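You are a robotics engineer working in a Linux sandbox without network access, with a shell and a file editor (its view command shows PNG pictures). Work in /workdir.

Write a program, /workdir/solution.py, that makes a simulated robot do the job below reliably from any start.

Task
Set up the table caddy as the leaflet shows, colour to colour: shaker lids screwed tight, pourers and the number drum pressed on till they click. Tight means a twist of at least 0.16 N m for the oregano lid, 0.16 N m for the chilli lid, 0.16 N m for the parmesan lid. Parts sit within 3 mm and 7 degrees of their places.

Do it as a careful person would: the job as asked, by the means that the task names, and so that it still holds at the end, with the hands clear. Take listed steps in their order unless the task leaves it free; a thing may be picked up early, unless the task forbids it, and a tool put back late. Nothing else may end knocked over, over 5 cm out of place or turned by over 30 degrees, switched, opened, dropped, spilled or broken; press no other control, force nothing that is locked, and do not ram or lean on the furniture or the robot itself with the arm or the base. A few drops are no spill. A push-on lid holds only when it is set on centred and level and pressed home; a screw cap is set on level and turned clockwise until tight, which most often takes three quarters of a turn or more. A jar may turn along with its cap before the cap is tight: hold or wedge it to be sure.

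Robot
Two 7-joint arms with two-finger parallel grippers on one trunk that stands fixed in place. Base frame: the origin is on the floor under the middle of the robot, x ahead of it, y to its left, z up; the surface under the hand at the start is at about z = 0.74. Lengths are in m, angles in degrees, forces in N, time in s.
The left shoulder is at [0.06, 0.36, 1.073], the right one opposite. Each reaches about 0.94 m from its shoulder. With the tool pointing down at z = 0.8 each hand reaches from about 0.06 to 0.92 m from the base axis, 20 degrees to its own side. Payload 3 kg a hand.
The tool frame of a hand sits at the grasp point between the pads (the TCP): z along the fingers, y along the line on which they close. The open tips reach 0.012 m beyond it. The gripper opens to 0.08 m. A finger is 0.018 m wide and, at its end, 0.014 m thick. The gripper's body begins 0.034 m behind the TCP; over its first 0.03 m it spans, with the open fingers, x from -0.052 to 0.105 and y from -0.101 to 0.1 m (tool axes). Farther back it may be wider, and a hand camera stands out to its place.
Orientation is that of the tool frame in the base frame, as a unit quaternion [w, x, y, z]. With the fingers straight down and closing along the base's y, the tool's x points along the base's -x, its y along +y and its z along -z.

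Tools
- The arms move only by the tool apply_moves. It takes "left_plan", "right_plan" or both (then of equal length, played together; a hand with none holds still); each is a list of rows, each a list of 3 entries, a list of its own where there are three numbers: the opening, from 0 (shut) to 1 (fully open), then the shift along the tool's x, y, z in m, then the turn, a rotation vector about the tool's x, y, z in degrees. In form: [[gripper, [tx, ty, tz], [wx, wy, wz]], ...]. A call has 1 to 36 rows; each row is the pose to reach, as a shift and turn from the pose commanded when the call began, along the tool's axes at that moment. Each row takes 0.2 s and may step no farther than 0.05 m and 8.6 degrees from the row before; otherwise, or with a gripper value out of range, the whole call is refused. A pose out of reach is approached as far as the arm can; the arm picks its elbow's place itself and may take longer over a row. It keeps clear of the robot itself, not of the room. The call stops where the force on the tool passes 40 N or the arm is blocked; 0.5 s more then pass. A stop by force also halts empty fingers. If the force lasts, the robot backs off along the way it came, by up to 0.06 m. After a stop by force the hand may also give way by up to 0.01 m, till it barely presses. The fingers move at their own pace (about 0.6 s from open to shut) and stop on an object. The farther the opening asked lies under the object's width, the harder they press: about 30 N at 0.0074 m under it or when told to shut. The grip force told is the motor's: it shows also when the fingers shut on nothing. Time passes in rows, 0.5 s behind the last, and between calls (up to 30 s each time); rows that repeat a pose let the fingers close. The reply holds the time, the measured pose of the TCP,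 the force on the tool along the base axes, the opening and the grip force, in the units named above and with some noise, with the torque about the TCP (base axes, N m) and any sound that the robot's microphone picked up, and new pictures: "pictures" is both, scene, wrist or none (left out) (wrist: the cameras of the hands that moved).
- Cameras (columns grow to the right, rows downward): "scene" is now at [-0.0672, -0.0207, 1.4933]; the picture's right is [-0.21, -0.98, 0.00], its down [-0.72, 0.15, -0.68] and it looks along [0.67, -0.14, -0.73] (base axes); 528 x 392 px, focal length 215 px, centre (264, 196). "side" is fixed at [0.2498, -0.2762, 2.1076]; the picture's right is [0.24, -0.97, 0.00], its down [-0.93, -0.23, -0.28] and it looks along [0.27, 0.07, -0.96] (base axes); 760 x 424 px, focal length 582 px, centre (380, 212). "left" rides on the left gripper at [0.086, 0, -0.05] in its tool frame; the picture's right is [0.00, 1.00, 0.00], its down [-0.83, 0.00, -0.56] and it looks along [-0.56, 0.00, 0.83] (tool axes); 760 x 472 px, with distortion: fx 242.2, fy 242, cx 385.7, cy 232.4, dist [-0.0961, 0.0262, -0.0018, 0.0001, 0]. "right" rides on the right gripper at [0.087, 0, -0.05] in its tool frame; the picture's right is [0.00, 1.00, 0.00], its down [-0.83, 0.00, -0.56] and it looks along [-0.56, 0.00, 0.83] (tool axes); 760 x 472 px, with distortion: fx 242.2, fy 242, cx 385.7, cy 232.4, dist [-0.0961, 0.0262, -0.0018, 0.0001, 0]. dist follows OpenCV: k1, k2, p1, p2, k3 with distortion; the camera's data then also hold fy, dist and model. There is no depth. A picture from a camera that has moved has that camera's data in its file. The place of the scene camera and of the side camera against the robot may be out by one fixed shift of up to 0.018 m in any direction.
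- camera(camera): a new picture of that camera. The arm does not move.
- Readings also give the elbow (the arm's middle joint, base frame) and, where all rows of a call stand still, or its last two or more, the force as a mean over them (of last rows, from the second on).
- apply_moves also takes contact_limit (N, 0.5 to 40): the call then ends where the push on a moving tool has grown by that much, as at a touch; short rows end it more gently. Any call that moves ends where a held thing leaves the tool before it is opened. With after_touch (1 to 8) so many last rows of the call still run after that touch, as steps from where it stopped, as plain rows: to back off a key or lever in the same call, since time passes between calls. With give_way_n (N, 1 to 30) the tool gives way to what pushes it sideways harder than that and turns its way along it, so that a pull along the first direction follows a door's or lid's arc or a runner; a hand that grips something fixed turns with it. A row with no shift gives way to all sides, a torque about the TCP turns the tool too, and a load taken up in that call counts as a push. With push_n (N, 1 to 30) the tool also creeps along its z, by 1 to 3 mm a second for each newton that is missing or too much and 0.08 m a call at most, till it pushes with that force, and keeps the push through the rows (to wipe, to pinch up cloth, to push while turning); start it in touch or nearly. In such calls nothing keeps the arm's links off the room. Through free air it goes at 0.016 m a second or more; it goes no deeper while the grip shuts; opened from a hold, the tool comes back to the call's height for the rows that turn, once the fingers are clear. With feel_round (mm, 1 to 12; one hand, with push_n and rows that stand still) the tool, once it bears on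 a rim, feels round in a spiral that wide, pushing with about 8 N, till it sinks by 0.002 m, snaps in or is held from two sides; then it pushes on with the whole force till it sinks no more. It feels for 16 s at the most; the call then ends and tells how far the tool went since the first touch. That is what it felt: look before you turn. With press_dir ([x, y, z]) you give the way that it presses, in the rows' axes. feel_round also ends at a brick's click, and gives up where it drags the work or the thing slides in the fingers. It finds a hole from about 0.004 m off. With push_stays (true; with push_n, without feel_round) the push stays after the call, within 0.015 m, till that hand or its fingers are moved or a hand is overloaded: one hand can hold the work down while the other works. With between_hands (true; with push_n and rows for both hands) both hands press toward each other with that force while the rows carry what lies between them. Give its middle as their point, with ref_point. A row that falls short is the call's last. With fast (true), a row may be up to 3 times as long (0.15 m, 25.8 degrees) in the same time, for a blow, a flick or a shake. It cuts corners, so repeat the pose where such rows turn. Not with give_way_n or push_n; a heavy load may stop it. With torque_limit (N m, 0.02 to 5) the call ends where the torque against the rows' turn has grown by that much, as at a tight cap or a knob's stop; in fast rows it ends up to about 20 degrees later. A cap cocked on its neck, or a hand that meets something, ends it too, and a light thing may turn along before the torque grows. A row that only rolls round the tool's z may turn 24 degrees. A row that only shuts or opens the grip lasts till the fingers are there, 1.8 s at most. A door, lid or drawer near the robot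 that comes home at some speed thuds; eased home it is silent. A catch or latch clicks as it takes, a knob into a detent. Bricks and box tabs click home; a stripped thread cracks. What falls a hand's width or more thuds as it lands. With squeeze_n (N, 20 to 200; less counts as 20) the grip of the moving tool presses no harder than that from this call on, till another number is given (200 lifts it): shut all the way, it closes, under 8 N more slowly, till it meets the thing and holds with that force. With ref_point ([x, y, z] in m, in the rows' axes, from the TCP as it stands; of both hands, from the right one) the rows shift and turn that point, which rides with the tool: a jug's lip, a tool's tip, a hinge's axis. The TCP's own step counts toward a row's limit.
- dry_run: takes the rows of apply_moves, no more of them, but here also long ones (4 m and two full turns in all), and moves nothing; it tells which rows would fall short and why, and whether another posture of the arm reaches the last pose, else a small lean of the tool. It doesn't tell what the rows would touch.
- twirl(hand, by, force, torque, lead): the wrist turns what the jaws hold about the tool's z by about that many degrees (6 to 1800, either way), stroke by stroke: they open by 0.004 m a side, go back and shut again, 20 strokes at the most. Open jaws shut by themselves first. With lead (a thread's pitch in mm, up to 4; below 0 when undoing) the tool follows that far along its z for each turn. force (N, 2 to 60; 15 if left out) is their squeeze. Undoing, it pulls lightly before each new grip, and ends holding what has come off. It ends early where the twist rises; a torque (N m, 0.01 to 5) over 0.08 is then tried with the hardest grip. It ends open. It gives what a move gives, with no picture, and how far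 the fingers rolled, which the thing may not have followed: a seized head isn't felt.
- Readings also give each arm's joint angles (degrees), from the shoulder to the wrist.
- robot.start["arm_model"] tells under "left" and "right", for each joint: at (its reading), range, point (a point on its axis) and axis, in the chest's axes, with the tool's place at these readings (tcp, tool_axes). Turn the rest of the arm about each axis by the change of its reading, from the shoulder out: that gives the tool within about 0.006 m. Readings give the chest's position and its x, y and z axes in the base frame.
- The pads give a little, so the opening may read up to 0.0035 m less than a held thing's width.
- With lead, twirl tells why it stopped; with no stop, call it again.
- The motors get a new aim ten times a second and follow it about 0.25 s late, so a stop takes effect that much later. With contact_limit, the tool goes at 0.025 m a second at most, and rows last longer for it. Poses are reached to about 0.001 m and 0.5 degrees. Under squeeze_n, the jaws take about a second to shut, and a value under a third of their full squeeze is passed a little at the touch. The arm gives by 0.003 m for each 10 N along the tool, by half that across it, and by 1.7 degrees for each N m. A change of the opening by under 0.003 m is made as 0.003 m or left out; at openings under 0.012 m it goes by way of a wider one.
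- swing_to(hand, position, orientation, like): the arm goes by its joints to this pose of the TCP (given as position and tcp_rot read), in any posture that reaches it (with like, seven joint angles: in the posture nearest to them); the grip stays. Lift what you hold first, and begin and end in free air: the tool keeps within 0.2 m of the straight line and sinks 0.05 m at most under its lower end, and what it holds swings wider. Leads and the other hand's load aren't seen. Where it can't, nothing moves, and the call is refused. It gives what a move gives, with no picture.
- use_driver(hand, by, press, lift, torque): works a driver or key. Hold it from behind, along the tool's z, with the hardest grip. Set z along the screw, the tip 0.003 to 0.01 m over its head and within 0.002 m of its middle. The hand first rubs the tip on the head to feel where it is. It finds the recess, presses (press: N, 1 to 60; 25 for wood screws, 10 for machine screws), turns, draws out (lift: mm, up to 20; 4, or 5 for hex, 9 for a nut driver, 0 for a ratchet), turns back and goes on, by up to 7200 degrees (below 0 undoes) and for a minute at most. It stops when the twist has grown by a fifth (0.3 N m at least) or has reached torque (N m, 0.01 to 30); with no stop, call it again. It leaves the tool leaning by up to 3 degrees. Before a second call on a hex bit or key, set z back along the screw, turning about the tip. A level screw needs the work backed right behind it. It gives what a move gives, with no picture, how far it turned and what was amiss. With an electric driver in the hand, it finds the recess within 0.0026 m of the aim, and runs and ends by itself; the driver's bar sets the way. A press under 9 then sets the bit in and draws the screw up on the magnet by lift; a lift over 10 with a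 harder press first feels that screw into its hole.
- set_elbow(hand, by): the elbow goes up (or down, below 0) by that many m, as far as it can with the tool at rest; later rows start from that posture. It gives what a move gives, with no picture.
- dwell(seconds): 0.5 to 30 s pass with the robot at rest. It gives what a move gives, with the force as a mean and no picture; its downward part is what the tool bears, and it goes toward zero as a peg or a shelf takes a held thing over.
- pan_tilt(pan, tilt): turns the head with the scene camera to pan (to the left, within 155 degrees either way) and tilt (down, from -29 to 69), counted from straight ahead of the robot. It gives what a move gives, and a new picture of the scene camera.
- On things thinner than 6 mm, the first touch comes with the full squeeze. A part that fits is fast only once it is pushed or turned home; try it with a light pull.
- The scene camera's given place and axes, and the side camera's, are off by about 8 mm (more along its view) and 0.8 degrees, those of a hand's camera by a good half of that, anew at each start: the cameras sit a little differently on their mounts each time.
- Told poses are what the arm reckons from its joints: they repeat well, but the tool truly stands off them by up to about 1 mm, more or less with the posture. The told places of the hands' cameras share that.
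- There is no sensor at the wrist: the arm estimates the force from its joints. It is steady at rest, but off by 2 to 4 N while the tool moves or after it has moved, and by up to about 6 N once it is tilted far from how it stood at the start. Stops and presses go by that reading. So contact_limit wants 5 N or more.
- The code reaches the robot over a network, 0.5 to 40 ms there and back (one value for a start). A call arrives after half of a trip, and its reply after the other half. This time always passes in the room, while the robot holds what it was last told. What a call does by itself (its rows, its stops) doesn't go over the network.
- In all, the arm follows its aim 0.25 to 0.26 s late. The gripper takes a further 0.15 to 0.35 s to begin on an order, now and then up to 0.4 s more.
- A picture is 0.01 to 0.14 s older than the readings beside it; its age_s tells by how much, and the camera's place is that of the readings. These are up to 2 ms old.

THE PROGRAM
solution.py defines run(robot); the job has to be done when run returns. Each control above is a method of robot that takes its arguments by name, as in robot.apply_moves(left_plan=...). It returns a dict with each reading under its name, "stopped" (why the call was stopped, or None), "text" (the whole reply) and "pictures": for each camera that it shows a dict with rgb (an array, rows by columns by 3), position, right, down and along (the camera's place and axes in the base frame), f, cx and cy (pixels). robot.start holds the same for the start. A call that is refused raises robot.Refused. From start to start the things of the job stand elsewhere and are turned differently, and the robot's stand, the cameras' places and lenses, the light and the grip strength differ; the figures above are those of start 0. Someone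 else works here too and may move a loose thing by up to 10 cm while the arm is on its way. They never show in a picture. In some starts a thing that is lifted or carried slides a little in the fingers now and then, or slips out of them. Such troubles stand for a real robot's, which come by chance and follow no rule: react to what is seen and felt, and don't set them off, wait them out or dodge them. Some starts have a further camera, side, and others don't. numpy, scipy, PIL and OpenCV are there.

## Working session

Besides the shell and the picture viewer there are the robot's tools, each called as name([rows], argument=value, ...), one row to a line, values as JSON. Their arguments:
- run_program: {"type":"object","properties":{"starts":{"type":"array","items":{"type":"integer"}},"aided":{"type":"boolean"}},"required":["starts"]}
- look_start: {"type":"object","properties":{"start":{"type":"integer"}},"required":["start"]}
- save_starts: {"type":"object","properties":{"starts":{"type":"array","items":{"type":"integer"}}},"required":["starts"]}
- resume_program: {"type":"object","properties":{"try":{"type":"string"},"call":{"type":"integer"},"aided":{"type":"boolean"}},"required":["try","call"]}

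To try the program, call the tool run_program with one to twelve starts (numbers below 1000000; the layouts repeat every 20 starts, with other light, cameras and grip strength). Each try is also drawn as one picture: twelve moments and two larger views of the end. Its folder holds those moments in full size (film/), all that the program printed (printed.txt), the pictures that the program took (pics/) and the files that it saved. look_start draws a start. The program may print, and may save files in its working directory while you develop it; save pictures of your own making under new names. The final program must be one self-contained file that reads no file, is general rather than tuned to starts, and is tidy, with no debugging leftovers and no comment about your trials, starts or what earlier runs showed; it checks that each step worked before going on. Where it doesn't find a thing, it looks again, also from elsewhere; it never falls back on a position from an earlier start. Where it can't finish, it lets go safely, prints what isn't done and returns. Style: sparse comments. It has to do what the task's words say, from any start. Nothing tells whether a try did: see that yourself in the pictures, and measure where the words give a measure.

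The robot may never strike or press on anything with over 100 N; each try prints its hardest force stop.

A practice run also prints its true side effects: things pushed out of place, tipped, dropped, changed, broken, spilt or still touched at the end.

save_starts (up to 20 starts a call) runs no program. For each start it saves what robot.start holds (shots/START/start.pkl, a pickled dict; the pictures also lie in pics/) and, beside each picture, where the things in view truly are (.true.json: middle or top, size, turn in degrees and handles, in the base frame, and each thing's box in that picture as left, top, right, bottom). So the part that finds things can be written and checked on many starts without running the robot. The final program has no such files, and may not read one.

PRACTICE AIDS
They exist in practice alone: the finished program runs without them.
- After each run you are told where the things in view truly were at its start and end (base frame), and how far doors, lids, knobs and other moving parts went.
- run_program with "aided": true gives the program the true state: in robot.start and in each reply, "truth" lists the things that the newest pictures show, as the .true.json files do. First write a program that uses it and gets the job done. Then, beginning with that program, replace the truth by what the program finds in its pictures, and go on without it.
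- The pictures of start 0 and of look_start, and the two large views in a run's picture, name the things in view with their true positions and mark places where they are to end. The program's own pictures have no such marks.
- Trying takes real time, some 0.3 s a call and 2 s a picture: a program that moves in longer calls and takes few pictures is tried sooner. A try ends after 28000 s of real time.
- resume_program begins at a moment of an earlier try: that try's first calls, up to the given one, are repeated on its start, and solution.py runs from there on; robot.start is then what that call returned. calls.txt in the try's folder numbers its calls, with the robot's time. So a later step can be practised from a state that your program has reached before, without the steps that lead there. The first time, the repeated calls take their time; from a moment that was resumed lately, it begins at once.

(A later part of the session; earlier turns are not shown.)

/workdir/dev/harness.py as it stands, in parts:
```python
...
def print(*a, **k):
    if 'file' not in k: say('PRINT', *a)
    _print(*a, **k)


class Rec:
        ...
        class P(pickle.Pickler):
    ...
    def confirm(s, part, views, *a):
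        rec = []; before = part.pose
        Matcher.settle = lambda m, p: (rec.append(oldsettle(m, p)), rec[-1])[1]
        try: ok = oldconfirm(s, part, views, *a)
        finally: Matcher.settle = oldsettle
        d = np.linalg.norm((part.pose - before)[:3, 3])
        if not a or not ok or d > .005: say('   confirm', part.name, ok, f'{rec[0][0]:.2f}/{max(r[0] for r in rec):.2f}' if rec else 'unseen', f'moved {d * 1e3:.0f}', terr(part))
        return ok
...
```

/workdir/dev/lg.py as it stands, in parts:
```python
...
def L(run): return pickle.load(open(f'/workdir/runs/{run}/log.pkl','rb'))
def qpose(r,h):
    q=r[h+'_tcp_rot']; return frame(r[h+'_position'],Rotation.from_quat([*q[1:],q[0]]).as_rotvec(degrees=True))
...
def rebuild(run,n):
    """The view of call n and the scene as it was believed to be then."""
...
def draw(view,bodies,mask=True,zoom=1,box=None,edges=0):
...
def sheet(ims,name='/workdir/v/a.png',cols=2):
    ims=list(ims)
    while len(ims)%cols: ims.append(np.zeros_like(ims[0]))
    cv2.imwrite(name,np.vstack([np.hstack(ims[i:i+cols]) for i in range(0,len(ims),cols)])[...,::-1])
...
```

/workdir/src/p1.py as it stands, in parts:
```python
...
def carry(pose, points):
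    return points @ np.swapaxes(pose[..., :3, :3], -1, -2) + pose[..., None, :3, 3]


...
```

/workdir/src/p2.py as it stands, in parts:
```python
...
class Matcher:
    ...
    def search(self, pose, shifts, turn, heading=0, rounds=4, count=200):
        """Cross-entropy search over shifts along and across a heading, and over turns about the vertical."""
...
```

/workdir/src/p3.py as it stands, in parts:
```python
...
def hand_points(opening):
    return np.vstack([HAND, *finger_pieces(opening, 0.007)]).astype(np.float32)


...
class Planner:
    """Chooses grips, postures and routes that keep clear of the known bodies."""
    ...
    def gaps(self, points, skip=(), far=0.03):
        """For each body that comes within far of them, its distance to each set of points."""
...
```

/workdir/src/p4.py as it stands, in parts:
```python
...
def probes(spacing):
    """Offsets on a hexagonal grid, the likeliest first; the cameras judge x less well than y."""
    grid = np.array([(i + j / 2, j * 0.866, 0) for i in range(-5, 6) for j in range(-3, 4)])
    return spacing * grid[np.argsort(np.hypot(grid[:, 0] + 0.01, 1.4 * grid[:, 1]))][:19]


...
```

run_program(starts=[0,2,4,8,9,11], aided=true)

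```text
start 0: the program ran to its end; ended at 654 s after 440 calls; force stops 0; side effects: none; picture: runs/017_start0/film.png
truly, at the start (base frame, m): table caddy middle [0.584, -0.182, 0.753], turned -99.0 degrees; oil cruet middle [0.568, 0.109, 0.805], turned 157.0 degrees; vinegar cruet middle [0.794, -0.301, 0.805], turned -23.0 degrees; oregano shaker middle [0.685, 0.039, 0.778], turned -34.0 degrees; chilli shaker middle [0.765, 0.007, 0.778], turned 69.0 degrees; parmesan shaker middle [0.434, 0.059, 0.778], turned -84.0 degrees; toothpick dispenser middle [0.749, -0.122, 0.776], turned -136.0 degrees; napkin bundle middle [0.456, -0.531, 0.782], turned -94.0 degrees; number post middle [0.437, -0.089, 0.75], turned 86.0 degrees; oil pourer middle [0.681, 0.172, 0.755], turned 168.0 degrees; vinegar pourer middle [0.389, -0.374, 0.755], turned -28.0 degrees; oregano lid middle [0.565, -0.465, 0.748], turned 34.0 degrees; chilli lid middle [0.811, -0.468, 0.748], turned -29.0 degrees; parmesan lid middle [0.427, -0.21, 0.748], turned -134.0 degrees; number drum middle [0.441, 0.19, 0.76], turned 125.0 degrees
truly, at the end (base frame, m): table caddy middle [0.585, -0.184, 0.753], turned -99.0 degrees; oil cruet middle [0.648, -0.094, 0.813], turned 148.0 degrees; vinegar cruet middle [0.619, -0.288, 0.813], turned -22.0 degrees; oregano shaker middle [0.552, -0.08, 0.786], turned -164.0 degrees; chilli shaker middle [0.543, -0.144, 0.786], turned 16.0 degrees; parmesan shaker middle [0.533, -0.21, 0.786], turned -52.0 degrees; toothpick dispenser middle [0.523, -0.273, 0.784], turned 126.0 degrees; napkin bundle middle [0.641, -0.193, 0.79], turned -99.0 degrees; number post middle [0.591, -0.185, 0.819], turned -9.0 degrees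; oil pourer middle [0.648, -0.094, 0.891], turned -39.0 degrees; vinegar pourer middle [0.619, -0.288, 0.891], turned -88.0 degrees; oregano lid middle [0.552, -0.08, 0.821], turned 124.0 degrees; chilli lid middle [0.543, -0.144, 0.821], turned 178.0 degrees; parmesan lid middle [0.533, -0.21, 0.821], turned 168.0 degrees; number drum middle [0.591, -0.185, 0.898], turned 86.0 degrees
The caddy is set up.

start 2: the program ran to its end; ended at 635 s after 440 calls; force stops 1, the hardest at 40 N; side effects: none; picture: runs/017_start2/film.png
truly, at the start (base frame, m): table caddy middle [0.596, -0.037, 0.753], turned 111.0 degrees; oil cruet middle [0.791, 0.073, 0.805], turned -140.0 degrees; vinegar cruet middle [0.46, -0.314, 0.805], turned -82.0 degrees; oregano shaker middle [0.48, 0.235, 0.778], turned 19.0 degrees; chilli shaker middle [0.563, 0.248, 0.778], turned 159.0 degrees; parmesan shaker middle [0.366, -0.037, 0.778], turned 132.0 degrees; toothpick dispenser middle [0.604, -0.246, 0.776], turned 169.0 degrees; napkin bundle middle [0.628, -0.38, 0.782], turned -91.0 degrees; number post middle [0.428, 0.022, 0.75], turned 95.0 degrees; oil pourer middle [0.71, 0.298, 0.755], turned 130.0 degrees; vinegar pourer middle [0.721, -0.369, 0.755], turned 3.0 degrees; oregano lid middle [0.674, -0.28, 0.748], turned -71.0 degrees; chilli lid middle [0.534, -0.381, 0.748], turned -142.0 degrees; parmesan lid middle [0.421, -0.133, 0.748], turned 27.0 degrees; number drum middle [0.443, 0.365, 0.76], turned 67.0 degrees
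truly, at the end (base frame, m): table caddy middle [0.6, -0.038, 0.753], turned 111.0 degrees; oil cruet middle [0.592, -0.147, 0.813], turned -168.0 degrees; vinegar cruet middle [0.521, 0.036, 0.813], turned -71.0 degrees; oregano shaker middle [0.681, -0.112, 0.786], turned -151.0 degrees; chilli shaker middle [0.657, -0.05, 0.786], turned 86.0 degrees; parmesan shaker middle [0.633, 0.011, 0.786], turned 143.0 degrees; toothpick dispenser middle [0.609, 0.071, 0.784], turned -110.0 degrees; napkin bundle middle [0.548, -0.058, 0.79], turned -69.0 degrees; number post middle [0.595, -0.04, 0.819], turned -159.0 degrees; oil pourer middle [0.592, -0.147, 0.891], turned 112.0 degrees; vinegar pourer middle [0.521, 0.036, 0.891], turned -19.0 degrees; oregano lid middle [0.681, -0.112, 0.821], turned -31.0 degrees; chilli lid middle [0.657, -0.05, 0.821], turned -74.0 degrees; parmesan lid middle [0.633, 0.011, 0.821], turned 138.0 degrees; number drum middle [0.595, -0.04, 0.898], turned 39.0 degrees
The caddy is set up.

start 4: the program ran to its end; ended at 677 s after 455 calls; force stops 0; side effects: none; picture: runs/017_start4/film.png
truly, at the start (base frame, m): table caddy middle [0.589, -0.005, 0.753], turned 93.0 degrees; oil cruet middle [0.585, 0.243, 0.805], turned -132.0 degrees; vinegar cruet middle [0.457, -0.401, 0.805], turned 163.0 degrees; oregano shaker middle [0.406, 0.064, 0.778], turned -74.0 degrees; chilli shaker middle [0.392, 0.137, 0.778], turned 161.0 degrees; parmesan shaker middle [0.397, 0.212, 0.778], turned -14.0 degrees; toothpick dispenser middle [0.701, -0.332, 0.776], turned 164.0 degrees; napkin bundle middle [0.527, -0.504, 0.782], turned -22.0 degrees; number post middle [0.358, -0.068, 0.75], turned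 106.0 degrees; oil pourer middle [0.496, 0.19, 0.755], turned 59.0 degrees; vinegar pourer middle [0.574, -0.352, 0.755], turned -41.0 degrees; oregano lid middle [0.371, -0.224, 0.748], turned -71.0 degrees; chilli lid middle [0.455, -0.277, 0.748], turned -35.0 degrees; parmesan lid middle [0.371, -0.348, 0.748], turned -2.0 degrees; number drum middle [0.296, 0.209, 0.76], turned -32.0 degrees; leaflet middle [0.85, -0.075, 0.873], turned -82.0 degrees
truly, at the end (base frame, m): table caddy middle [0.593, -0.005, 0.753], turned 93.0 degrees; oil cruet middle [0.55, -0.105, 0.813], turned -159.0 degrees; vinegar cruet middle [0.541, 0.091, 0.813], turned 176.0 degrees; oregano shaker middle [0.646, -0.101, 0.786], turned 172.0 degrees; chilli shaker middle [0.642, -0.035, 0.786], turned 1.0 degrees; parmesan shaker middle [0.64, 0.03, 0.786], turned -60.0 degrees; toothpick dispenser middle [0.635, 0.096, 0.784], turned -143.0 degrees; napkin bundle middle [0.538, -0.007, 0.79], turned 93.0 degrees; number post middle [0.587, -0.005, 0.819], turned -177.0 degrees; oil pourer middle [0.55, -0.105, 0.891], turned 72.0 degrees; vinegar pourer middle [0.541, 0.091, 0.891], turned -47.0 degrees; oregano lid middle [0.646, -0.101, 0.821], turned 5.0 degrees; chilli lid middle [0.642, -0.035, 0.821], turned 46.0 degrees; parmesan lid middle [0.64, 0.03, 0.821], turned 161.0 degrees; number drum middle [0.587, -0.005, 0.898], turned -50.0 degrees
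The caddy is set up.

start 8: the program ran to its end; ended at 652 s after 459 calls; force stops 0; side effects: none; picture: runs/017_start8/film.png
truly, at the start (base frame, m): table caddy middle [0.55, -0.05, 0.753], turned -90.0 degrees; oil cruet middle [0.575, 0.179, 0.805], turned -174.0 degrees; vinegar cruet middle [0.694, 0.019, 0.805], turned -126.0 degrees; oregano shaker middle [0.334, 0.264, 0.778], turned 30.0 degrees; chilli shaker middle [0.667, 0.267, 0.778], turned -26.0 degrees; parmesan shaker middle [0.413, -0.221, 0.778], turned 51.0 degrees; toothpick dispenser middle [0.599, -0.4, 0.776], turned -131.0 degrees; napkin bundle middle [0.492, -0.312, 0.782], turned -166.0 degrees; number post middle [0.396, -0.004, 0.75], turned 83.0 degrees; oil pourer middle [0.453, 0.136, 0.755], turned -147.0 degrees; vinegar pourer middle [0.533, -0.228, 0.755], turned 172.0 degrees; oregano lid middle [0.332, -0.34, 0.748], turned 170.0 degrees; chilli lid middle [0.344, -0.129, 0.748], turned -123.0 degrees; parmesan lid middle [0.687, -0.141, 0.748], turned -133.0 degrees; number drum middle [0.586, 0.263, 0.76], turned 68.0 degrees; leaflet middle [0.881, -0.049, 0.873], turned -83.0 degrees
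truly, at the end (base frame, m): table caddy middle [0.552, -0.052, 0.753], turned -90.0 degrees; oil cruet middle [0.6, 0.046, 0.813], turned 177.0 degrees; vinegar cruet middle [0.601, -0.15, 0.813], turned -145.0 degrees; oregano shaker middle [0.503, 0.047, 0.786], turned 71.0 degrees; chilli shaker middle [0.504, -0.019, 0.786], turned -91.0 degrees; parmesan shaker middle [0.503, -0.085, 0.786], turned 41.0 degrees; toothpick dispenser middle [0.504, -0.15, 0.784], turned -101.0 degrees; napkin bundle middle [0.608, -0.052, 0.79], turned -90.0 degrees; number post middle [0.558, -0.052, 0.819], turned 0.0 degrees; oil pourer middle [0.6, 0.046, 0.891], turned -70.0 degrees; vinegar pourer middle [0.601, -0.15, 0.891], turned 50.0 degrees; oregano lid middle [0.503, 0.047, 0.821], turned -49.0 degrees; chilli lid middle [0.504, -0.019, 0.821], turned 71.0 degrees; parmesan lid middle [0.503, -0.085, 0.821], turned -83.0 degrees; number drum middle [0.558, -0.052, 0.898], turned 38.0 degrees
The caddy is set up.

start 9: the program ran to its end; ended at 898 s after 615 calls; force stops 0; side effects: none; picture: runs/017_start9/film.png
truly, at the start (base frame, m): table caddy middle [0.674, 0.044, 0.753], turned -178.0 degrees; oil cruet middle [0.729, 0.208, 0.805], turned 73.0 degrees; vinegar cruet middle [0.819, -0.145, 0.805], turned -151.0 degrees; oregano shaker middle [0.466, -0.054, 0.778], turned -110.0 degrees; chilli shaker middle [0.677, 0.442, 0.778], turned -51.0 degrees; parmesan shaker middle [0.562, 0.295, 0.778], turned 33.0 degrees; toothpick dispenser middle [0.736, -0.152, 0.776], turned -113.0 degrees; napkin bundle middle [0.681, -0.135, 0.782], turned -87.0 degrees; number post middle [0.465, 0.097, 0.75], turned 74.0 degrees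; oil pourer middle [0.484, 0.236, 0.755], turned -114.0 degrees; vinegar pourer middle [0.504, -0.224, 0.755], turned 119.0 degrees; oregano lid middle [0.458, -0.142, 0.748], turned 68.0 degrees; chilli lid middle [0.733, -0.233, 0.748], turned -18.0 degrees; parmesan lid middle [0.659, -0.233, 0.748], turned -180.0 degrees; number drum middle [0.445, 0.339, 0.76], turned 41.0 degrees
truly, at the end (base frame, m): table caddy middle [0.678, 0.044, 0.753], turned -178.0 degrees; oil cruet middle [0.778, 0.0, 0.813], turned 56.0 degrees; vinegar cruet middle [0.582, -0.008, 0.813], turned -130.0 degrees; oregano shaker middle [0.774, 0.096, 0.786], turned -98.0 degrees; chilli shaker middle [0.709, 0.093, 0.786], turned -125.0 degrees; parmesan shaker middle [0.643, 0.091, 0.786], turned 7.0 degrees; toothpick dispenser middle [0.578, 0.088, 0.784], turned -91.0 degrees; napkin bundle middle [0.68, -0.011, 0.79], turned 2.0 degrees; number post middle [0.678, 0.038, 0.819], turned -88.0 degrees; oil pourer middle [0.778, 0.0, 0.891], turned 92.0 degrees; vinegar pourer middle [0.582, -0.008, 0.891], turned -68.0 degrees; oregano lid middle [0.774, 0.096, 0.825], turned 55.0 degrees; chilli lid middle [0.709, 0.093, 0.821], turned -102.0 degrees; parmesan lid middle [0.643, 0.091, 0.821], turned -85.0 degrees; number drum middle [0.678, 0.038, 0.898], turned 24.0 degrees
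oregano lid: it didn't screw down
oregano lid: it can't be found
oregano lid: it can't be found
oregano lid: it can't be found
oregano lid: it can't be found
oregano lid: it can't be found
oregano lid: it can't be found
oregano lid: it can't be found
Not done: oregano lid

start 11: the program ran to its end; ended at 713 s after 480 calls; force stops 0; side effects: none; picture: runs/017_start11/film.png
truly, at the start (base frame, m): table caddy middle [0.701, 0.047, 0.753], turned 85.0 degrees; oil cruet middle [0.863, 0.11, 0.805], turned 59.0 degrees; vinegar cruet middle [0.715, -0.28, 0.805], turned 161.0 degrees; oregano shaker middle [0.647, 0.388, 0.778], turned 109.0 degrees; chilli shaker middle [0.464, 0.305, 0.778], turned 123.0 degrees; parmesan shaker middle [0.779, 0.402, 0.778], turned 175.0 degrees; toothpick dispenser middle [0.569, -0.107, 0.776], turned -79.0 degrees; napkin bundle middle [0.577, -0.207, 0.782], turned 71.0 degrees; number post middle [0.506, 0.105, 0.75], turned 71.0 degrees; oil pourer middle [0.673, 0.255, 0.755], turned 79.0 degrees; vinegar pourer middle [0.527, -0.345, 0.755], turned 124.0 degrees; oregano lid middle [0.858, -0.062, 0.748], turned 168.0 degrees; chilli lid middle [0.763, -0.156, 0.748], turned 125.0 degrees; parmesan lid middle [0.508, -0.024, 0.748], turned 140.0 degrees; number drum middle [0.562, 0.3, 0.76], turned 66.0 degrees
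truly, at the end (base frame, m): table caddy middle [0.661, 0.048, 0.753], turned 73.0 degrees; oil cruet middle [0.587, -0.033, 0.813], turned 40.0 degrees; vinegar cruet middle [0.644, 0.156, 0.813], turned -165.0 degrees; oregano shaker middle [0.678, -0.059, 0.786], turned -49.0 degrees; chilli shaker middle [0.698, 0.003, 0.786], turned 93.0 degrees; parmesan shaker middle [0.716, 0.066, 0.786], turned 127.0 degrees; toothpick dispenser middle [0.734, 0.128, 0.784], turned 84.0 degrees; napkin bundle middle [0.608, 0.064, 0.79], turned 73.0 degrees; number post middle [0.655, 0.049, 0.819], turned 163.0 degrees; oil pourer middle [0.587, -0.033, 0.891], turned -146.0 degrees; vinegar pourer middle [0.644, 0.156, 0.891], turned -68.0 degrees; oregano lid middle [0.678, -0.059, 0.821], turned -41.0 degrees; chilli lid middle [0.698, 0.003, 0.821], turned -67.0 degrees; parmesan lid middle [0.716, 0.066, 0.821], turned -178.0 degrees; number drum middle [0.655, 0.049, 0.898], turned 50.0 degrees
The caddy is set up.
```

```bash
cd /workdir; cat > dev/sum.py <<'E'
import sys,glob,re
for f in sorted(x for p in sys.argv[1:] for x in glob.glob(f'/workdir/runs/{p}*/dev.txt')):
    print('##',f.split('/')[-2]); cur=''; probes={}; conf=[]
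    for l in open(f):
        l=l.rstrip()
        if '=====' in l: cur=l.split('===== ')[1]
        if 'lower h=' in l: probes[cur]=probes.get(cur,0)+1
        m=re.search(r'confirm (.*) True (\d\.\d+)/(\d\.\d+) moved (\d+)',l)
        if m and int(m[4])<6:
            if float(m[2])<.45: conf.append(m[1]+' '+m[2])
            continue
        if re.search(r'PRINT|RECOVER|HUNT|hunted|confirm.*(False|moved \d\d|moved [6-9])|REFUSED|aside|drawn|cpu|heard: (?!snap)|left the tool|passed its limit|blocked|short',l) and 'is set up' not in l: print('  ',l[:200])
    print('   probes',{k:v for k,v in probes.items() if v>1},'low',conf)
E
python3 dev/sum.py 017 | uniq -f3 | head -90; python3 dev/slides.py 017
```

```text
## 017_start0
   [440 654s] cpu 27
   probes {'oregano lid': 4} low []
## 017_start11
   [28 39s]  aside number post
   [60 116s] drawn [ 0.5  0.5 -0.2] tilt 0.0/0 {'name': 'table caddy', 'centre': [0.656, 0.047, 0.753], 'size': [0.27, 0.168, 0.026], 'yaw': 73.0, 'tilt': 0, 'foot_top_z': [0.74, 0.766], 'n': 60}
   [480 714s] cpu 44
   probes {'number post': 3} low ['oregano shaker 0.38']
## 017_start2
   [30 40s] HUNT number post
   [38 74s]  hunted [ 0.3 -0.8  0. ] tilt 90.0/90
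   [361 517s]    > apply_moves stopped in row 13 (left hand): the force on the tool passed its limit at 40 N (the readings are from after the stop); the commanded pose is now the measured one
   [440 635s] cpu 42
   probes {'number post': 2} low []
## 017_start4
   [68 111s]  aside parmesan shaker
   [89 144s]    confirm oregano shaker False 0.31/0.31 moved 0 [ 1.1 -0.6  0. ] tilt 0.0/0
   [150 229s]    confirm chilli shaker False 0.23/0.41 moved 0 [ 1.3 -0.8  0. ] tilt 0.0/0
   [153 231s]    confirm number post True 0.03/0.60 moved 62 [-1.1 -1.5  0. ] tilt 90.0/90
   [156 234s]    confirm chilli shaker False 0.32/0.34 moved 0 [ 1.3 -0.8  0. ] tilt 0.0/0
   [455 677s] cpu 39
   probes {'oil pourer': 2, 'toothpick dispenser': 3} low ['chilli shaker 0.41']
## 017_start8
   [90 128s]  aside napkin bundle
   [244 321s]    confirm oregano shaker False 0.20/0.20 moved 0 [-1.  0.  0.] tilt 0.0/0
   [244 321s] HUNT oregano shaker
   [250 332s]  hunted [-0.1  0.5  0. ] tilt 0.0/0
   [459 652s] cpu 33
   probes {'vinegar pourer': 2, 'number post': 3} low []
## 017_start9
   [30 39s] HUNT parmesan shaker
   [35 72s]  hunted [6.1 2.5 0. ] tilt 0.0/0
   [79 131s]    confirm parmesan shaker False 0.13/0.13 moved 0 [6.1 2.5 0. ] tilt 0.0/0
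   [82 133s]    confirm parmesan shaker False 0.19/0.19 moved 0 [6.1 2.5 0. ] tilt 0.0/0
   [162 244s]    confirm parmesan shaker True 0.31/0.72 moved 8 [-0.9 -1.   0. ] tilt 0.0/0
   [254 353s] REFUSED swing_to it found no way there; nothing moved
   [412 611s] PRINT oregano lid: it didn't screw down
   [412 611s] RECOVER
   [417 616s]    confirm oregano lid False 0.29/0.29 moved 0 [-1.2 -0.5 -1. ] tilt 0.0/0
   [417 616s] HUNT oregano lid
   [440 650s]  hunted ?
   [440 650s] HUNT oregano lid
   [459 675s]  hunted ?
   [459 675s] PRINT oregano lid: it can't be found
   [459 675s] RECOVER
   [461 676s] HUNT oregano lid
   [481 707s]  hunted ?
   [481 707s] PRINT oregano lid: it can't be found
   [481 707s] RECOVER
   [483 708s] HUNT oregano lid
   [503 740s]  hunted ?
   [503 740s] PRINT oregano lid: it can't be found
   [503 740s] RECOVER
   [524 768s] HUNT oregano lid
   [544 797s]  hunted ?
   [544 797s] PRINT oregano lid: it can't be found
   [544 797s] RECOVER
   [546 798s] HUNT oregano lid
   [566 828s]  hunted ?
   [566 828s] PRINT oregano lid: it can't be found
   [566 828s] RECOVER
   [568 829s] HUNT oregano lid
   [588 860s]  hunted ?
   [588 860s] PRINT oregano lid: it can't be found
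   [588 860s] RECOVER
   [590 862s] HUNT oregano lid
   [610 892s]  hunted ?
   [610 892s] PRINT oregano lid: it can't be found
   [610 892s] RECOVER
   [613 898s] PRINT Not done: oregano lid
   [613 898s] cpu 43
   probes {'chilli shaker': 2, 'oregano lid': 2} low []
017_start4 152 MOVED number post [ 0.358 -0.068  0.75 ] [ 0.299 -0.059  0.75 ] tilt 90 apply_moves
017_start4 446 MOVED oregano shaker [ 0.642 -0.097  0.789] [ 0.646 -0.101  0.786] tilt 0 apply_moves
017_start9 370 MOVED oregano shaker [0.772 0.095 0.789] [0.772 0.095 0.803] tilt 0 apply_moves
017_start9 372 MOVED oregano shaker [0.772 0.095 0.803] [0.772 0.095 0.797] tilt 1 apply_moves
017_start9 373 MOVED oregano shaker [0.772 0.095 0.797] [0.772 0.094 0.786] tilt 0 apply_moves
```

```bash
cd /workdir && grep -A42 -m1 "===== oregano lid" runs/017_start9/dev.txt | cut -c1-180
```

```text
[352 519s] ===== oregano lid
[352 519s]  pick oregano lid left cost 0.5 lean 10>10 head -150>-128
[355 523s]    confirm oregano lid True 0.86/0.86 moved 2 [ 1.3 -0.1  0. ] tilt 0.0/0
[358 526s]    confirm oregano lid True 0.59/0.59 moved 1 [-0.  -0.4  0. ] tilt 0.0/0
[361 530s]   closed w=0.0437 [0.  0.6 0. ] tilt 0.0/0
[362 530s]   grasp [ 0.3  0.2 -0. ] tilt 0.1/0 seen 0.45/55 [ 0.   0.1 -0.   0.   0.1  0. ]
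[365 534s]    load 0.49/55 [-0.2  0.   0.   0.  -0.4  0. ] [-0.1  0.3  0.4] tilt 0.2/0
[365 534s]    caddy 0.97/29 moved [ 0.2 -0.1 -0. ] [-0.9  1.1 -0.8] tilt 0.0/0
[367 535s]    load 0.64/56 [-0.6  0.   0.8 -0.   1.4 -0. ] [-0.2 -0.  -0.1] tilt 0.1/0
[367 535s]    caddy 0.98/52 moved [ 0.2 -0.3 -0.1] [-0.7  0.8 -0.9] tilt 0.0/0
[367 535s]    shaker 0.36/142 moved [-0.1 -0.2  0. ] [ 0.3  1.5 -0.9] tilt 0.0/0
[369 538s]   lower h=4.3 stop dev [-0.4 -0.2] F [-0.4  2.1 -2.3] true off x 0.0 y 0.0 z 0.828 tilt 0
[371 539s]    load 0.64/56 [-0.7 -0.   0.9  0.   1.2  0. ] [ 0.2 -0.3  0.1] tilt 0.2/0
[371 539s]    caddy 1.00/23 moved [-0.  -0.1  0. ] [-0.7  0.7 -0.8] tilt 0.0/0
[371 539s]    shaker 0.07/72 moved [ 0. -0.  0.] [  0.4   0.5 -17.8] tilt 0.0/0
[373 542s]   lower h=0.1 stop dev [ 0.3 -0.4] F [-1.8  2.1  0.1] true off x 0.8 y -0.6 z 0.825 tilt 0
[379 548s]    caddy 1.00/99 moved [ 0.7  0.1 -0.2] [-0.   0.8 -1. ] tilt 0.0/0
[379 548s]    lid 0.45/85 moved [-0.2  0.   0. ] [ 0.8  1.5 -1. ] tilt 0.0/0
[381 551s]    stroke z 0.8459 [-5.6  3.5 21.3] [([0.773, 0.094, 0.825], 91.0), ([0.773, 0.094, 0.786], -108.0)]
[382 554s]    stroke z 0.8456 [-6.3  4.4 30. ] [([0.775, 0.095, 0.825], 26.0), ([0.774, 0.095, 0.786], -108.0)]
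[385 560s]    stroke z 0.8452 [-3.1  0.7 30. ] [([0.774, 0.095, 0.824], 25.0), ([0.774, 0.095, 0.786], -103.0)]
[388 566s]    stroke z 0.8452 [-6.5  0.7 28.5] [([0.774, 0.096, 0.824], 20.0), ([0.774, 0.096, 0.786], -100.0)]
[391 572s]    stroke z 0.8456 [-7.8  0.7 30. ] [([0.775, 0.097, 0.825], 14.0), ([0.774, 0.096, 0.786], -99.0)]
[394 578s]    stroke z 0.8457 [-8.1  0.3 31.2] [([0.776, 0.097, 0.825], 9.0), ([0.775, 0.096, 0.786], -98.0)]
[397 584s]    stroke z 0.8456 [-8.7 -0.7 31.1] [([0.776, 0.097, 0.825], 4.0), ([0.775, 0.096, 0.787], -98.0)]
[400 590s]    stroke z 0.8456 [-8.   0.8 31. ] [([0.777, 0.097, 0.825], 0.0), ([0.775, 0.096, 0.787], -98.0)]
[403 596s]    stroke z 0.8455 [-9.3 -1.4 32.1] [([0.777, 0.097, 0.825], -3.0), ([0.775, 0.097, 0.787], -97.0)]
[406 601s]    stroke z 0.8457 [-10.9   0.6  29.5] [([0.777, 0.098, 0.825], -6.0), ([0.776, 0.097, 0.787], -97.0)]
[409 607s]    stroke z 0.8459 [-7.6 -0.7 31.1] [([0.777, 0.098, 0.825], -8.0), ([0.776, 0.097, 0.787], -97.0)]
[412 611s] PRINT oregano lid: it didn't screw down
[412 611s] RECOVER
[415 614s] ===== oregano lid
[415 614s]  pick oregano lid left cost 0.2 lean 10>10 head -138>-138
[417 616s]    confirm oregano lid False 0.29/0.29 moved 0 [-1.2 -0.5 -1. ] tilt 0.0/0
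[417 616s] HUNT oregano lid
[440 650s]  hunted ?
[440 650s] ===== oregano lid
[440 650s] HUNT oregano lid
[459 675s]  hunted ?
[459 675s] PRINT oregano lid: it can't be found
[459 675s] RECOVER
[461 676s] ===== oregano lid
[461 676s] HUNT oregano lid
```

```bash
cd /workdir && python3 dev/lg.py 017_start9 368 386 "oregano" | cut -c1-260; cat > /tmp/g.py <<'E'
exec(open('/workdir/dev/lg.py').read())
run='017_start9'; v,sc,k=rebuild(run,379); P=Planner([],sc.bodies)
for n,name,kw,r in L(run)['log']:
    if n in (381,382,385):
        p=qpose(r,'left' if 'left_plan' in kw else 'right'); print(n,{b.name:round(float(g[0])*1e3,1) for b,g in P.gaps(carry(p[None],hand_points(.029))).items()},r.get('left_moment'))
sheet([draw(v,[sc.bodies['oregano lid']],mask=False),np.array(Image.open(f'/workdir/runs/{run}/film.png').convert('RGB').resize((760,472)))])
E
python3 /tmp/g.py; ls runs/017_start9/film
```

```text
368 apply_moves left 1 rows last 0.00 [0.001 0.    0.008] [-0.  0. -0.] {} -> [0.772 0.096 0.844] lean 10 head -128 w 0.0437 F [-1.5, 0.8, -2.0] q [  16.   57.    3.   64.    7.   63. -113.] 
        oregano shaker [0.772, 0.094, 0.786] yaw -108.0 tilt 0
        oregano lid [0.772, 0.096, 0.836] yaw 91.0 tilt 0
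369 apply_moves left 8 rows last 0.00 [ 0.004 -0.     0.021] [ 0. -0. -0.] {'contact_limit': 7} -> [0.772 0.096 0.836] lean 10 head -128 w 0.0437 F [-0.4, 2.1, -2.3] q [  16.   58.    4.   63.    7.   62. -113.] stopped in row 5 (left hand): the force 
        oregano shaker [0.772, 0.095, 0.789] yaw -108.0 tilt 0
        oregano lid [0.772, 0.095, 0.828] yaw 91.0 tilt 0
370 apply_moves left 2 rows last 0.00 [-0.002  0.    -0.013] [0. 0. 0.] {} -> [0.772 0.096 0.85 ] lean 10 head -128 w 0.0437 F [-1.6, 1.8, -1.1] q [  16.   56.    4.   64.    7.   63. -113.] 
        oregano shaker [0.772, 0.095, 0.803] yaw -108.0 tilt 0
        oregano lid [0.772, 0.096, 0.842] yaw 91.0 tilt 0
371 camera left 
        oregano shaker [0.772, 0.095, 0.803] yaw -108.0 tilt 0
        oregano lid [0.772, 0.096, 0.842] yaw 91.0 tilt 0
372 apply_moves left 1 rows last 0.00 [0.    0.    0.005] [ 0.  -1.2  0. ] {} -> [0.772 0.096 0.844] lean 11 head -128 w 0.0437 F [2.3, 1.6, -0.7] q [  16.   57.    4.   63.    8.   64. -114.] 
        oregano shaker [0.772, 0.095, 0.797] yaw -108.0 tilt 1
        oregano lid [0.772, 0.096, 0.836] yaw 91.0 tilt 1
373 apply_moves left 9 rows last 0.00 [0.004 0.    0.021] [-0. -0.  0.] {'contact_limit': 7} -> [0.772 0.095 0.833] lean 11 head -128 w 0.0437 F [-1.8, 2.1, 0.1] q [  16.   59.    4.   62.    8.   63. -114.] stopped in row 7 (left hand): the force 
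        oregano shaker [0.772, 0.094, 0.786] yaw -108.0 tilt 0
        oregano lid [0.772, 0.095, 0.825] yaw 91.0 tilt 0
374 apply_moves left 1 rows last 0.62 [-0.  0.  0.] [0. 0. 0.] {} -> [0.772 0.095 0.833] lean 11 head -128 w 0.0496 F [-1.7, 2.0, 0.2] q [  16.   59.    4.   62.    8.   63. -114.] 
        oregano shaker [0.772, 0.094, 0.786] yaw -108.0 tilt 0
        oregano lid [0.772, 0.094, 0.825] yaw 91.0 tilt 0
375 apply_moves left 2 rows last 0.62 [-0.005  0.    -0.025] [0. 0. 0.] {} -> [0.772 0.095 0.857] lean 11 head -128 w 0.0496 F [0.5, 1.1, -0.5] q [  15.   56.    4.   63.    8.   65. -113.] 
        oregano shaker [0.772, 0.094, 0.786] yaw -108.0 tilt 0
        oregano lid [0.772, 0.094, 0.825] yaw 91.0 tilt 0
376 apply_moves left 2 rows last 0.62 [-0.013  0.    -0.065] [0. 0. 0.] {} -> [0.772 0.096 0.924] lean 11 head -128 w 0.0496 F [-0.9, 0.5, -1.7] q [  15.   51.    5.   62.    7.   71. -112.] 
        oregano shaker [0.772, 0.094, 0.786] yaw -108.0 tilt 0
        oregano lid [0.772, 0.094, 0.825] yaw 91.0 tilt 0
377 swing_to left  -> [0.772 0.096 0.924] lean 10 head -85 w 0.0496 F [0.1, 1.9, -0.4] q [ 17.  45.   2.  74.   9.  57. -71.] 
        oregano shaker [0.772, 0.094, 0.786] yaw -108.0 tilt 0
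        oregano lid [0.772, 0.094, 0.825] yaw 91.0 tilt 0
378 apply_moves left 1 rows last 0.36 [0. 0. 0.] [-0. -0. -0.] {} -> [0.772 0.096 0.924] lean 10 head -85 w 0.0288 F [0.1, 2.0, -0.3] q [ 17.  45.   2.  74.   9.  57. -71.] 
        oregano shaker [0.772, 0.094, 0.786] yaw -108.0 tilt 0
        oregano lid [0.772, 0.094, 0.825] yaw 91.0 tilt 0
379 camera left 
        oregano shaker [0.772, 0.094, 0.786] yaw -108.0 tilt 0
        oregano lid [0.772, 0.094, 0.825] yaw 91.0 tilt 0
380 apply_moves left 3 rows last 0.36 [0.013 0.    0.074] [-0. -0. -0.] {} -> [0.772 0.096 0.849] lean 10 head -85 w 0.0288 F [-1.3, 3.0, -1.1] q [ 17.  51.   3.  74.   9.  50. -72.] 
        oregano shaker [0.772, 0.094, 0.786] yaw -108.0 tilt 0
        oregano lid [0.772, 0.094, 0.825] yaw 91.0 tilt 0
381 apply_moves left 6 rows last 0.36 [0. 0. 0.] [-0. -0. -0.] {'push_n': 30} -> [0.774 0.095 0.846] lean 10 head -85 w 0.0298 F [-7.2, 3.8, 30.1] q [ 17.  52.   3.  73.   9.  51. -72.] 
        oregano shaker [0.773, 0.094, 0.786] yaw -108.0 tilt 0
        oregano lid [0.773, 0.094, 0.825] yaw 91.0 tilt 0
382 apply_moves left 13 rows last 0.36 [ 0.  0. -0.] [11.3 -0.  64. ] {'push_n': 30} -> [0.776 0.095 0.846] lean 9 head -150 w 0.0295 F [-6.3, 4.4, 30.0] q [  12.   62.   13.   55.   -5.   70. -130.] 
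        oregano shaker [0.774, 0.095, 0.786] yaw -108.0 tilt 1
        oregano lid [0.775, 0.095, 0.825] yaw 26.0 tilt 2
383 apply_moves left 3 rows last 0.36 [-0.003  0.    -0.016] [-0. -0. -0.] {} -> [0.774 0.095 0.846] lean 10 head -150 w 0.0291 F [-0.2, 0.1, 5.4] q [  11.   61.   14.   56.   -5.   70. -130.] 
        oregano shaker [0.773, 0.095, 0.786] yaw -108.0 tilt 0
        oregano lid [0.773, 0.095, 0.825] yaw 25.0 tilt 1
384 apply_moves left 5 rows last 0.36 [ 0.002 -0.001  0.013] [-10.9   0.  -64.2] {'fast': True} -> [0.774 0.096 0.846] lean 10 head -85 w 0.0291 F [-4.2, 2.7, 24.8] q [ 15.  52.   5.  73.   7.  51. -71.] 
        oregano shaker [0.773, 0.095, 0.786] yaw -103.0 tilt 0
        oregano lid [0.773, 0.095, 0.825] yaw 90.0 tilt 0
385 apply_moves left 13 rows last 0.36 [ 0.  0. -0.] [11.3 -0.  64. ] {'push_n': 30} -> [0.776 0.095 0.845] lean 9 head -150 w 0.0291 F [-3.1, 0.7, 30.0] q [  11.   62.   15.   54.   -7.   71. -129.] 
        oregano shaker [0.774, 0.095, 0.786] yaw -103.0 tilt 1
        oregano lid [0.774, 0.095, 0.824] yaw 25.0 tilt 1
386 apply_moves left 4 rows last 0.36 [-0.003  0.    -0.016] [-0. -0. -0.] {} -> [0.774 0.095 0.846] lean 10 head -150 w 0.0291 F [3.1, -0.2, 7.8] q [  10.   62.   16.   55.   -6.   71. -129.] 
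        oregano shaker [0.773, 0.095, 0.786] yaw -103.0 tilt 1
        oregano lid [0.773, 0.095, 0.825] yaw 25.0 tilt 1
381 {'leaflet': 30.0, 'oregano lid': 0.3, 'chilli lid': 16.1, 'parmesan lid': 30.0, 'oil cruet': 30.0, 'oregano shaker': 9.3, 'chilli shaker': 21.2, 'parmesan shaker': 30.0, 'number post': 26.5, 'number drum': 12.8} [0.18, 0.68, -0.04]
382 {'leaflet': 30.0, 'napkin bundle': 30.0, 'oregano lid': 0.2, 'chilli lid': 28.5, 'oil cruet': 23.5, 'oregano shaker': 9.2, 'chilli shaker': 30.0, 'oil pourer': 19.0, 'number post': 30.0, 'number drum': 30.0} [0.26, 0.01, -0.05]
385 {'leaflet': 30.0, 'napkin bundle': 30.0, 'oregano lid': -0.3, 'chilli lid': 27.9, 'oil cruet': 23.7, 'oregano shaker': 8.7, 'chilli shaker': 30.0, 'oil pourer': 19.3, 'number post': 30.0, 'number drum': 30.0} [0.28, -0.04, 0.01]
00_0s.png
01_37s.png
02_88s.png
03_126s.png
04_160s.png
05_223s.png
06_282s.png
07_389s.png
08_485s.png
09_665s.png
10_780s.png
11_898s.png
```

```bash
cd /workdir && cat > /tmp/g.py <<'E'
exec(open('/workdir/dev/lg.py').read())
def show(run,a,b,txt=False):
    for n,name,kw,r in L(run)['log']:
        if a<=n<=b and name=='apply_moves':
            h='left' if 'left_plan' in kw else 'right'; p=qpose(r,h); rows=kw[h+'_plan']
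            print(n,len(rows),'dz',np.round(np.array(rows[-1][1])@p[2,:3],4),'turn',round(np.linalg.norm(rows[-1][2])),kw.get('push_n',''),'->z',p[2,3].round(4),'F',r[h+'_contact_force'],'t',r['time_s'],[l for l in r['text'].split('\n') if not l.startswith(('left_', 'right_', 'chest', 'head', 'time_s','pictures'))] if txt else '')
show('017_start9',380,388,True); print()
n0=next(n for n,name,kw,r in L('017_start9')['log'] if kw.get('push_n')==30 and (kw.get('left_plan') or kw.get('right_plan'))[0][0]>0); show('017_start9',n0-1,n0+9)
print();n0=next(n for n,name,kw,r in L('015_start13')['log'] if kw.get('push_n')==30); show('015_start13',n0-1,n0+6)
E
python3 /tmp/g.py | cut -c1-420
```

```text
380 3 dz -0.075 turn 0  ->z 0.8486 F [-1.3, 3.0, -1.1] t 549.3 ["left joints allow a turn about the tool's z of: [150.0, -210.0]"]
381 6 dz 0.0 turn 0 30 ->z 0.8459 F [-7.2, 3.8, 30.1] t 551.1 ["left joints allow a turn about the tool's z of: [150.0, -210.0]"]
382 13 dz 0.0 turn 65 30 ->z 0.8456 F [-6.3, 4.4, 30.0] t 554.2 ["left joints allow a turn about the tool's z of: [90.0, -260.0]"]
383 3 dz 0.016 turn 0  ->z 0.8457 F [-0.2, 0.1, 5.4] t 555.4 ["left joints allow a turn about the tool's z of: [90.0, -260.0]"]
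384 5 dz -0.013 turn 65  ->z 0.8459 F [-4.2, 2.7, 24.8] t 556.9 ["left joints allow a turn about the tool's z of: [160.0, -210.0]"]
385 13 dz 0.0 turn 65 30 ->z 0.8452 F [-3.1, 0.7, 30.0] t 560.0 ["left joints allow a turn about the tool's z of: [90.0, -260.0]"]
386 4 dz 0.016 turn 0  ->z 0.8458 F [3.1, -0.2, 7.8] t 561.4 ["left joints allow a turn about the tool's z of: [90.0, -260.0]"]
387 5 dz -0.013 turn 65  ->z 0.8458 F [-3.0, 3.9, 26.1] t 562.9 ["left joints allow a turn about the tool's z of: [160.0, -210.0]"]
388 13 dz 0.0 turn 65 30 ->z 0.8452 F [-6.5, 0.7, 28.5] t 566.1 ["left joints allow a turn about the tool's z of: [90.0, -260.0]"]

270 4 dz -0.1173 turn 0  ->z 0.8504 F [-2.0, 1.8, -1.2] t 376.5 
271 6 dz 0.0 turn 0 30 ->z 0.8476 F [-6.0, -0.6, 30.4] t 378.2 
272 14 dz 0.0 turn 75 30 ->z 0.8471 F [-7.3, 2.3, 31.2] t 381.5 
273 4 dz 0.016 turn 0  ->z 0.8483 F [0.6, 2.4, 1.5] t 382.9 
274 6 dz -0.013 turn 75  ->z 0.8471 F [-5.1, 4.1, 22.0] t 384.6 
275 14 dz 0.0 turn 75 30 ->z 0.8464 F [-4.4, 4.7, 29.5] t 388.0 
276 3 dz 0.016 turn 0  ->z 0.8476 F [0.6, 2.1, 2.2] t 389.1 
277 6 dz -0.013 turn 75  ->z 0.8465 F [-5.0, 3.0, 22.6] t 390.8 
278 14 dz 0.0 turn 75 30 ->z 0.8459 F [-7.7, 7.0, 29.6] t 394.2 
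279 3 dz 0.016 turn 0  ->z 0.8478 F [-1.3, 2.4, 0.4] t 395.3 
280 6 dz -0.013 turn 75  ->z 0.8461 F [-6.9, 6.6, 20.2] t 397.1 

287 4 dz -0.1149 turn 0  ->z 0.85 F [-0.3, 1.1, 2.8] t 362.6 
288 14 dz 0.0 turn 65 30 ->z 0.8475 F [-7.9, 1.0, 30.2] t 366.0 
289 4 dz 0.016 turn 0  ->z 0.851 F [0.1, 0.5, 0.4] t 367.3 
290 6 dz -0.0005 turn 65  ->z 0.8511 F [-0.2, 0.8, 1.4] t 369.1 
291 14 dz 0.0 turn 65 30 ->z 0.8472 F [-6.1, 1.1, 27.6] t 372.4 
292 4 dz 0.016 turn 0  ->z 0.8503 F [0.0, 0.2, -0.3] t 373.8 
293 6 dz -0.0001 turn 65  ->z 0.8505 F [0.0, 0.1, 1.8] t 375.6 
294 14 dz 0.0 turn 65 30 ->z 0.8464 F [-6.9, 0.4, 30.6] t 378.9 
```

```bash
cd /workdir && cat >> /tmp/g.py <<'E'
print('------')
for run in ('017_start9','017_start0'):
  for n0 in [n for n,name,kw,r in L(run)['log'] if kw.get('push_n')==26]: show(run,n0-1,n0+2); print()
E
python3 /tmp/g.py | sed -n '/------/,$p' | cut -c1-120; grep -h "lower h" runs/017*/dev.txt | awk '{print $4,$5}' | sort -t= -k2 -n | tr '\n' ' '
```

```text
------
93 10 dz -0.027 turn 0  ->z 0.8773 F [-2.8, 4.1, 0.0] t 147.2 
94 8 dz 0.0 turn 0 26 ->z 0.8759 F [-8.4, 4.8, 25.9] t 149.3 
95 1 dz 0.0 turn 0  ->z 0.8759 F [-4.5, 2.3, 0.6] t 151.3 
96 3 dz 0.066 turn 0  ->z 0.9281 F [-3.0, 3.2, -0.4] t 152.4 

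114 10 dz -0.027 turn 0  ->z 0.8772 F [2.1, -3.4, 1.6] t 176.4 
115 8 dz 0.0 turn 0 26 ->z 0.876 F [-1.7, -5.2, 25.3] t 178.5 
116 1 dz 0.0 turn 0  ->z 0.8761 F [1.5, -2.3, -0.5] t 180.5 
117 3 dz 0.0664 turn 0  ->z 0.9314 F [1.9, -1.8, -1.6] t 181.6 

176 10 dz -0.026 turn 0  ->z 0.9056 F [-0.4, -2.2, 1.9] t 257.7 
177 8 dz 0.0 turn 0 26 ->z 0.9038 F [-4.1, -1.3, 25.5] t 259.8 
178 1 dz 0.0 turn 0  ->z 0.904 F [-2.0, -0.9, -0.2] t 261.8 
179 2 dz 0.038 turn 0  ->z 0.925 F [0.6, -1.6, 0.4] t 262.8 

85 11 dz -0.027 turn 0  ->z 0.8775 F [-0.3, 1.2, 0.8] t 121.2 
86 8 dz 0.0 turn 0 26 ->z 0.8758 F [-2.7, 0.6, 25.2] t 123.3 
87 1 dz 0.0 turn 0  ->z 0.8756 F [-1.0, 0.7, -1.3] t 124.9 
88 3 dz 0.0664 turn 0  ->z 0.93 F [-1.1, 2.2, 0.3] t 126.0 

105 11 dz -0.027 turn 0  ->z 0.8778 F [-0.7, 2.1, 1.3] t 148.8 
106 8 dz 0.0 turn 0 26 ->z 0.8761 F [-2.1, 3.4, 27.1] t 150.9 
107 1 dz 0.0 turn 0  ->z 0.8754 F [-0.9, 1.7, 0.3] t 152.8 
108 3 dz 0.0665 turn 0  ->z 0.9322 F [-0.7, 1.4, -0.1] t 153.9 

169 10 dz -0.026 turn 0  ->z 0.9055 F [-1.7, 1.2, 1.0] t 233.2 
170 8 dz 0.0 turn 0 26 ->z 0.9041 F [-3.2, -0.2, 25.4] t 235.3 
171 1 dz 0.0 turn 0  ->z 0.903 F [-0.8, 0.6, 0.3] t 236.9 
172 2 dz 0.0401 turn 0  ->z 0.9305 F [-1.7, 3.2, -1.2] t 237.9 

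h=-1.1 stop h=-0.7 stop h=-0.5 stop h=-0.4 stop h=-0.4 stop h=-0.1 stop h=0.0 stop h=0.0 stop h=0.1 stop h=0.1 stop h=0.1 stop h=0.1 stop h=0.1 stop h=0.1 stop h=0.2 stop h=0.2 stop h=0.2 stop h=0.2 stop h=0.2 stop h=0.2 stop h=0.2 stop h=0.3 stop h=0.3 stop h=0.3 stop h=0.3 stop h=0.3 stop h=0.3 stop h=0.4 stop h=0.4 stop h=0.4 stop h=0.4 stop h=0.5 stop h=0.5 stop h=0.5 stop h=0.5 stop h=0.5 stop h=0.5 stop h=0.5 stop h=0.5 stop h=0.5 stop h=0.5 stop h=0.6 stop h=0.6 stop h=0.6 stop h=0.6 stop h=0.6 stop h=0.6 stop h=0.7 stop h=0.7 stop h=0.7 stop h=0.7 stop h=0.7 stop h=0.7 stop h=0.7 stop h=0.8 stop h=0.8 stop h=0.8 stop h=0.8 stop h=0.8 stop h=0.8 stop h=0.8 stop h=0.8 stop h=0.8 stop h=1.0 stop h=1.0 stop h=1.0 stop h=1.0 stop h=1.0 stop h=1.1 stop h=1.4 stop h=1.4 stop h=1.4 stop h=1.5 stop h=1.6 stop h=1.6 stop h=1.8 stop h=1.8 stop h=1.9 stop h=1.9 stop h=1.9 stop h=2.0 stop h=2.0 stop h=2.2 stop h=2.3 stop h=2.3 stop h=2.4 stop h=2.7 stop h=3.0 stop h=3.7 stop h=4.3 stop h=6.1 stop h=6.1 stop h=6.3 stop h=16.0 stop h=16.5 stop h=17.2 stop h=17.6 stop h=18.0 stop h=18.2 stop 
```

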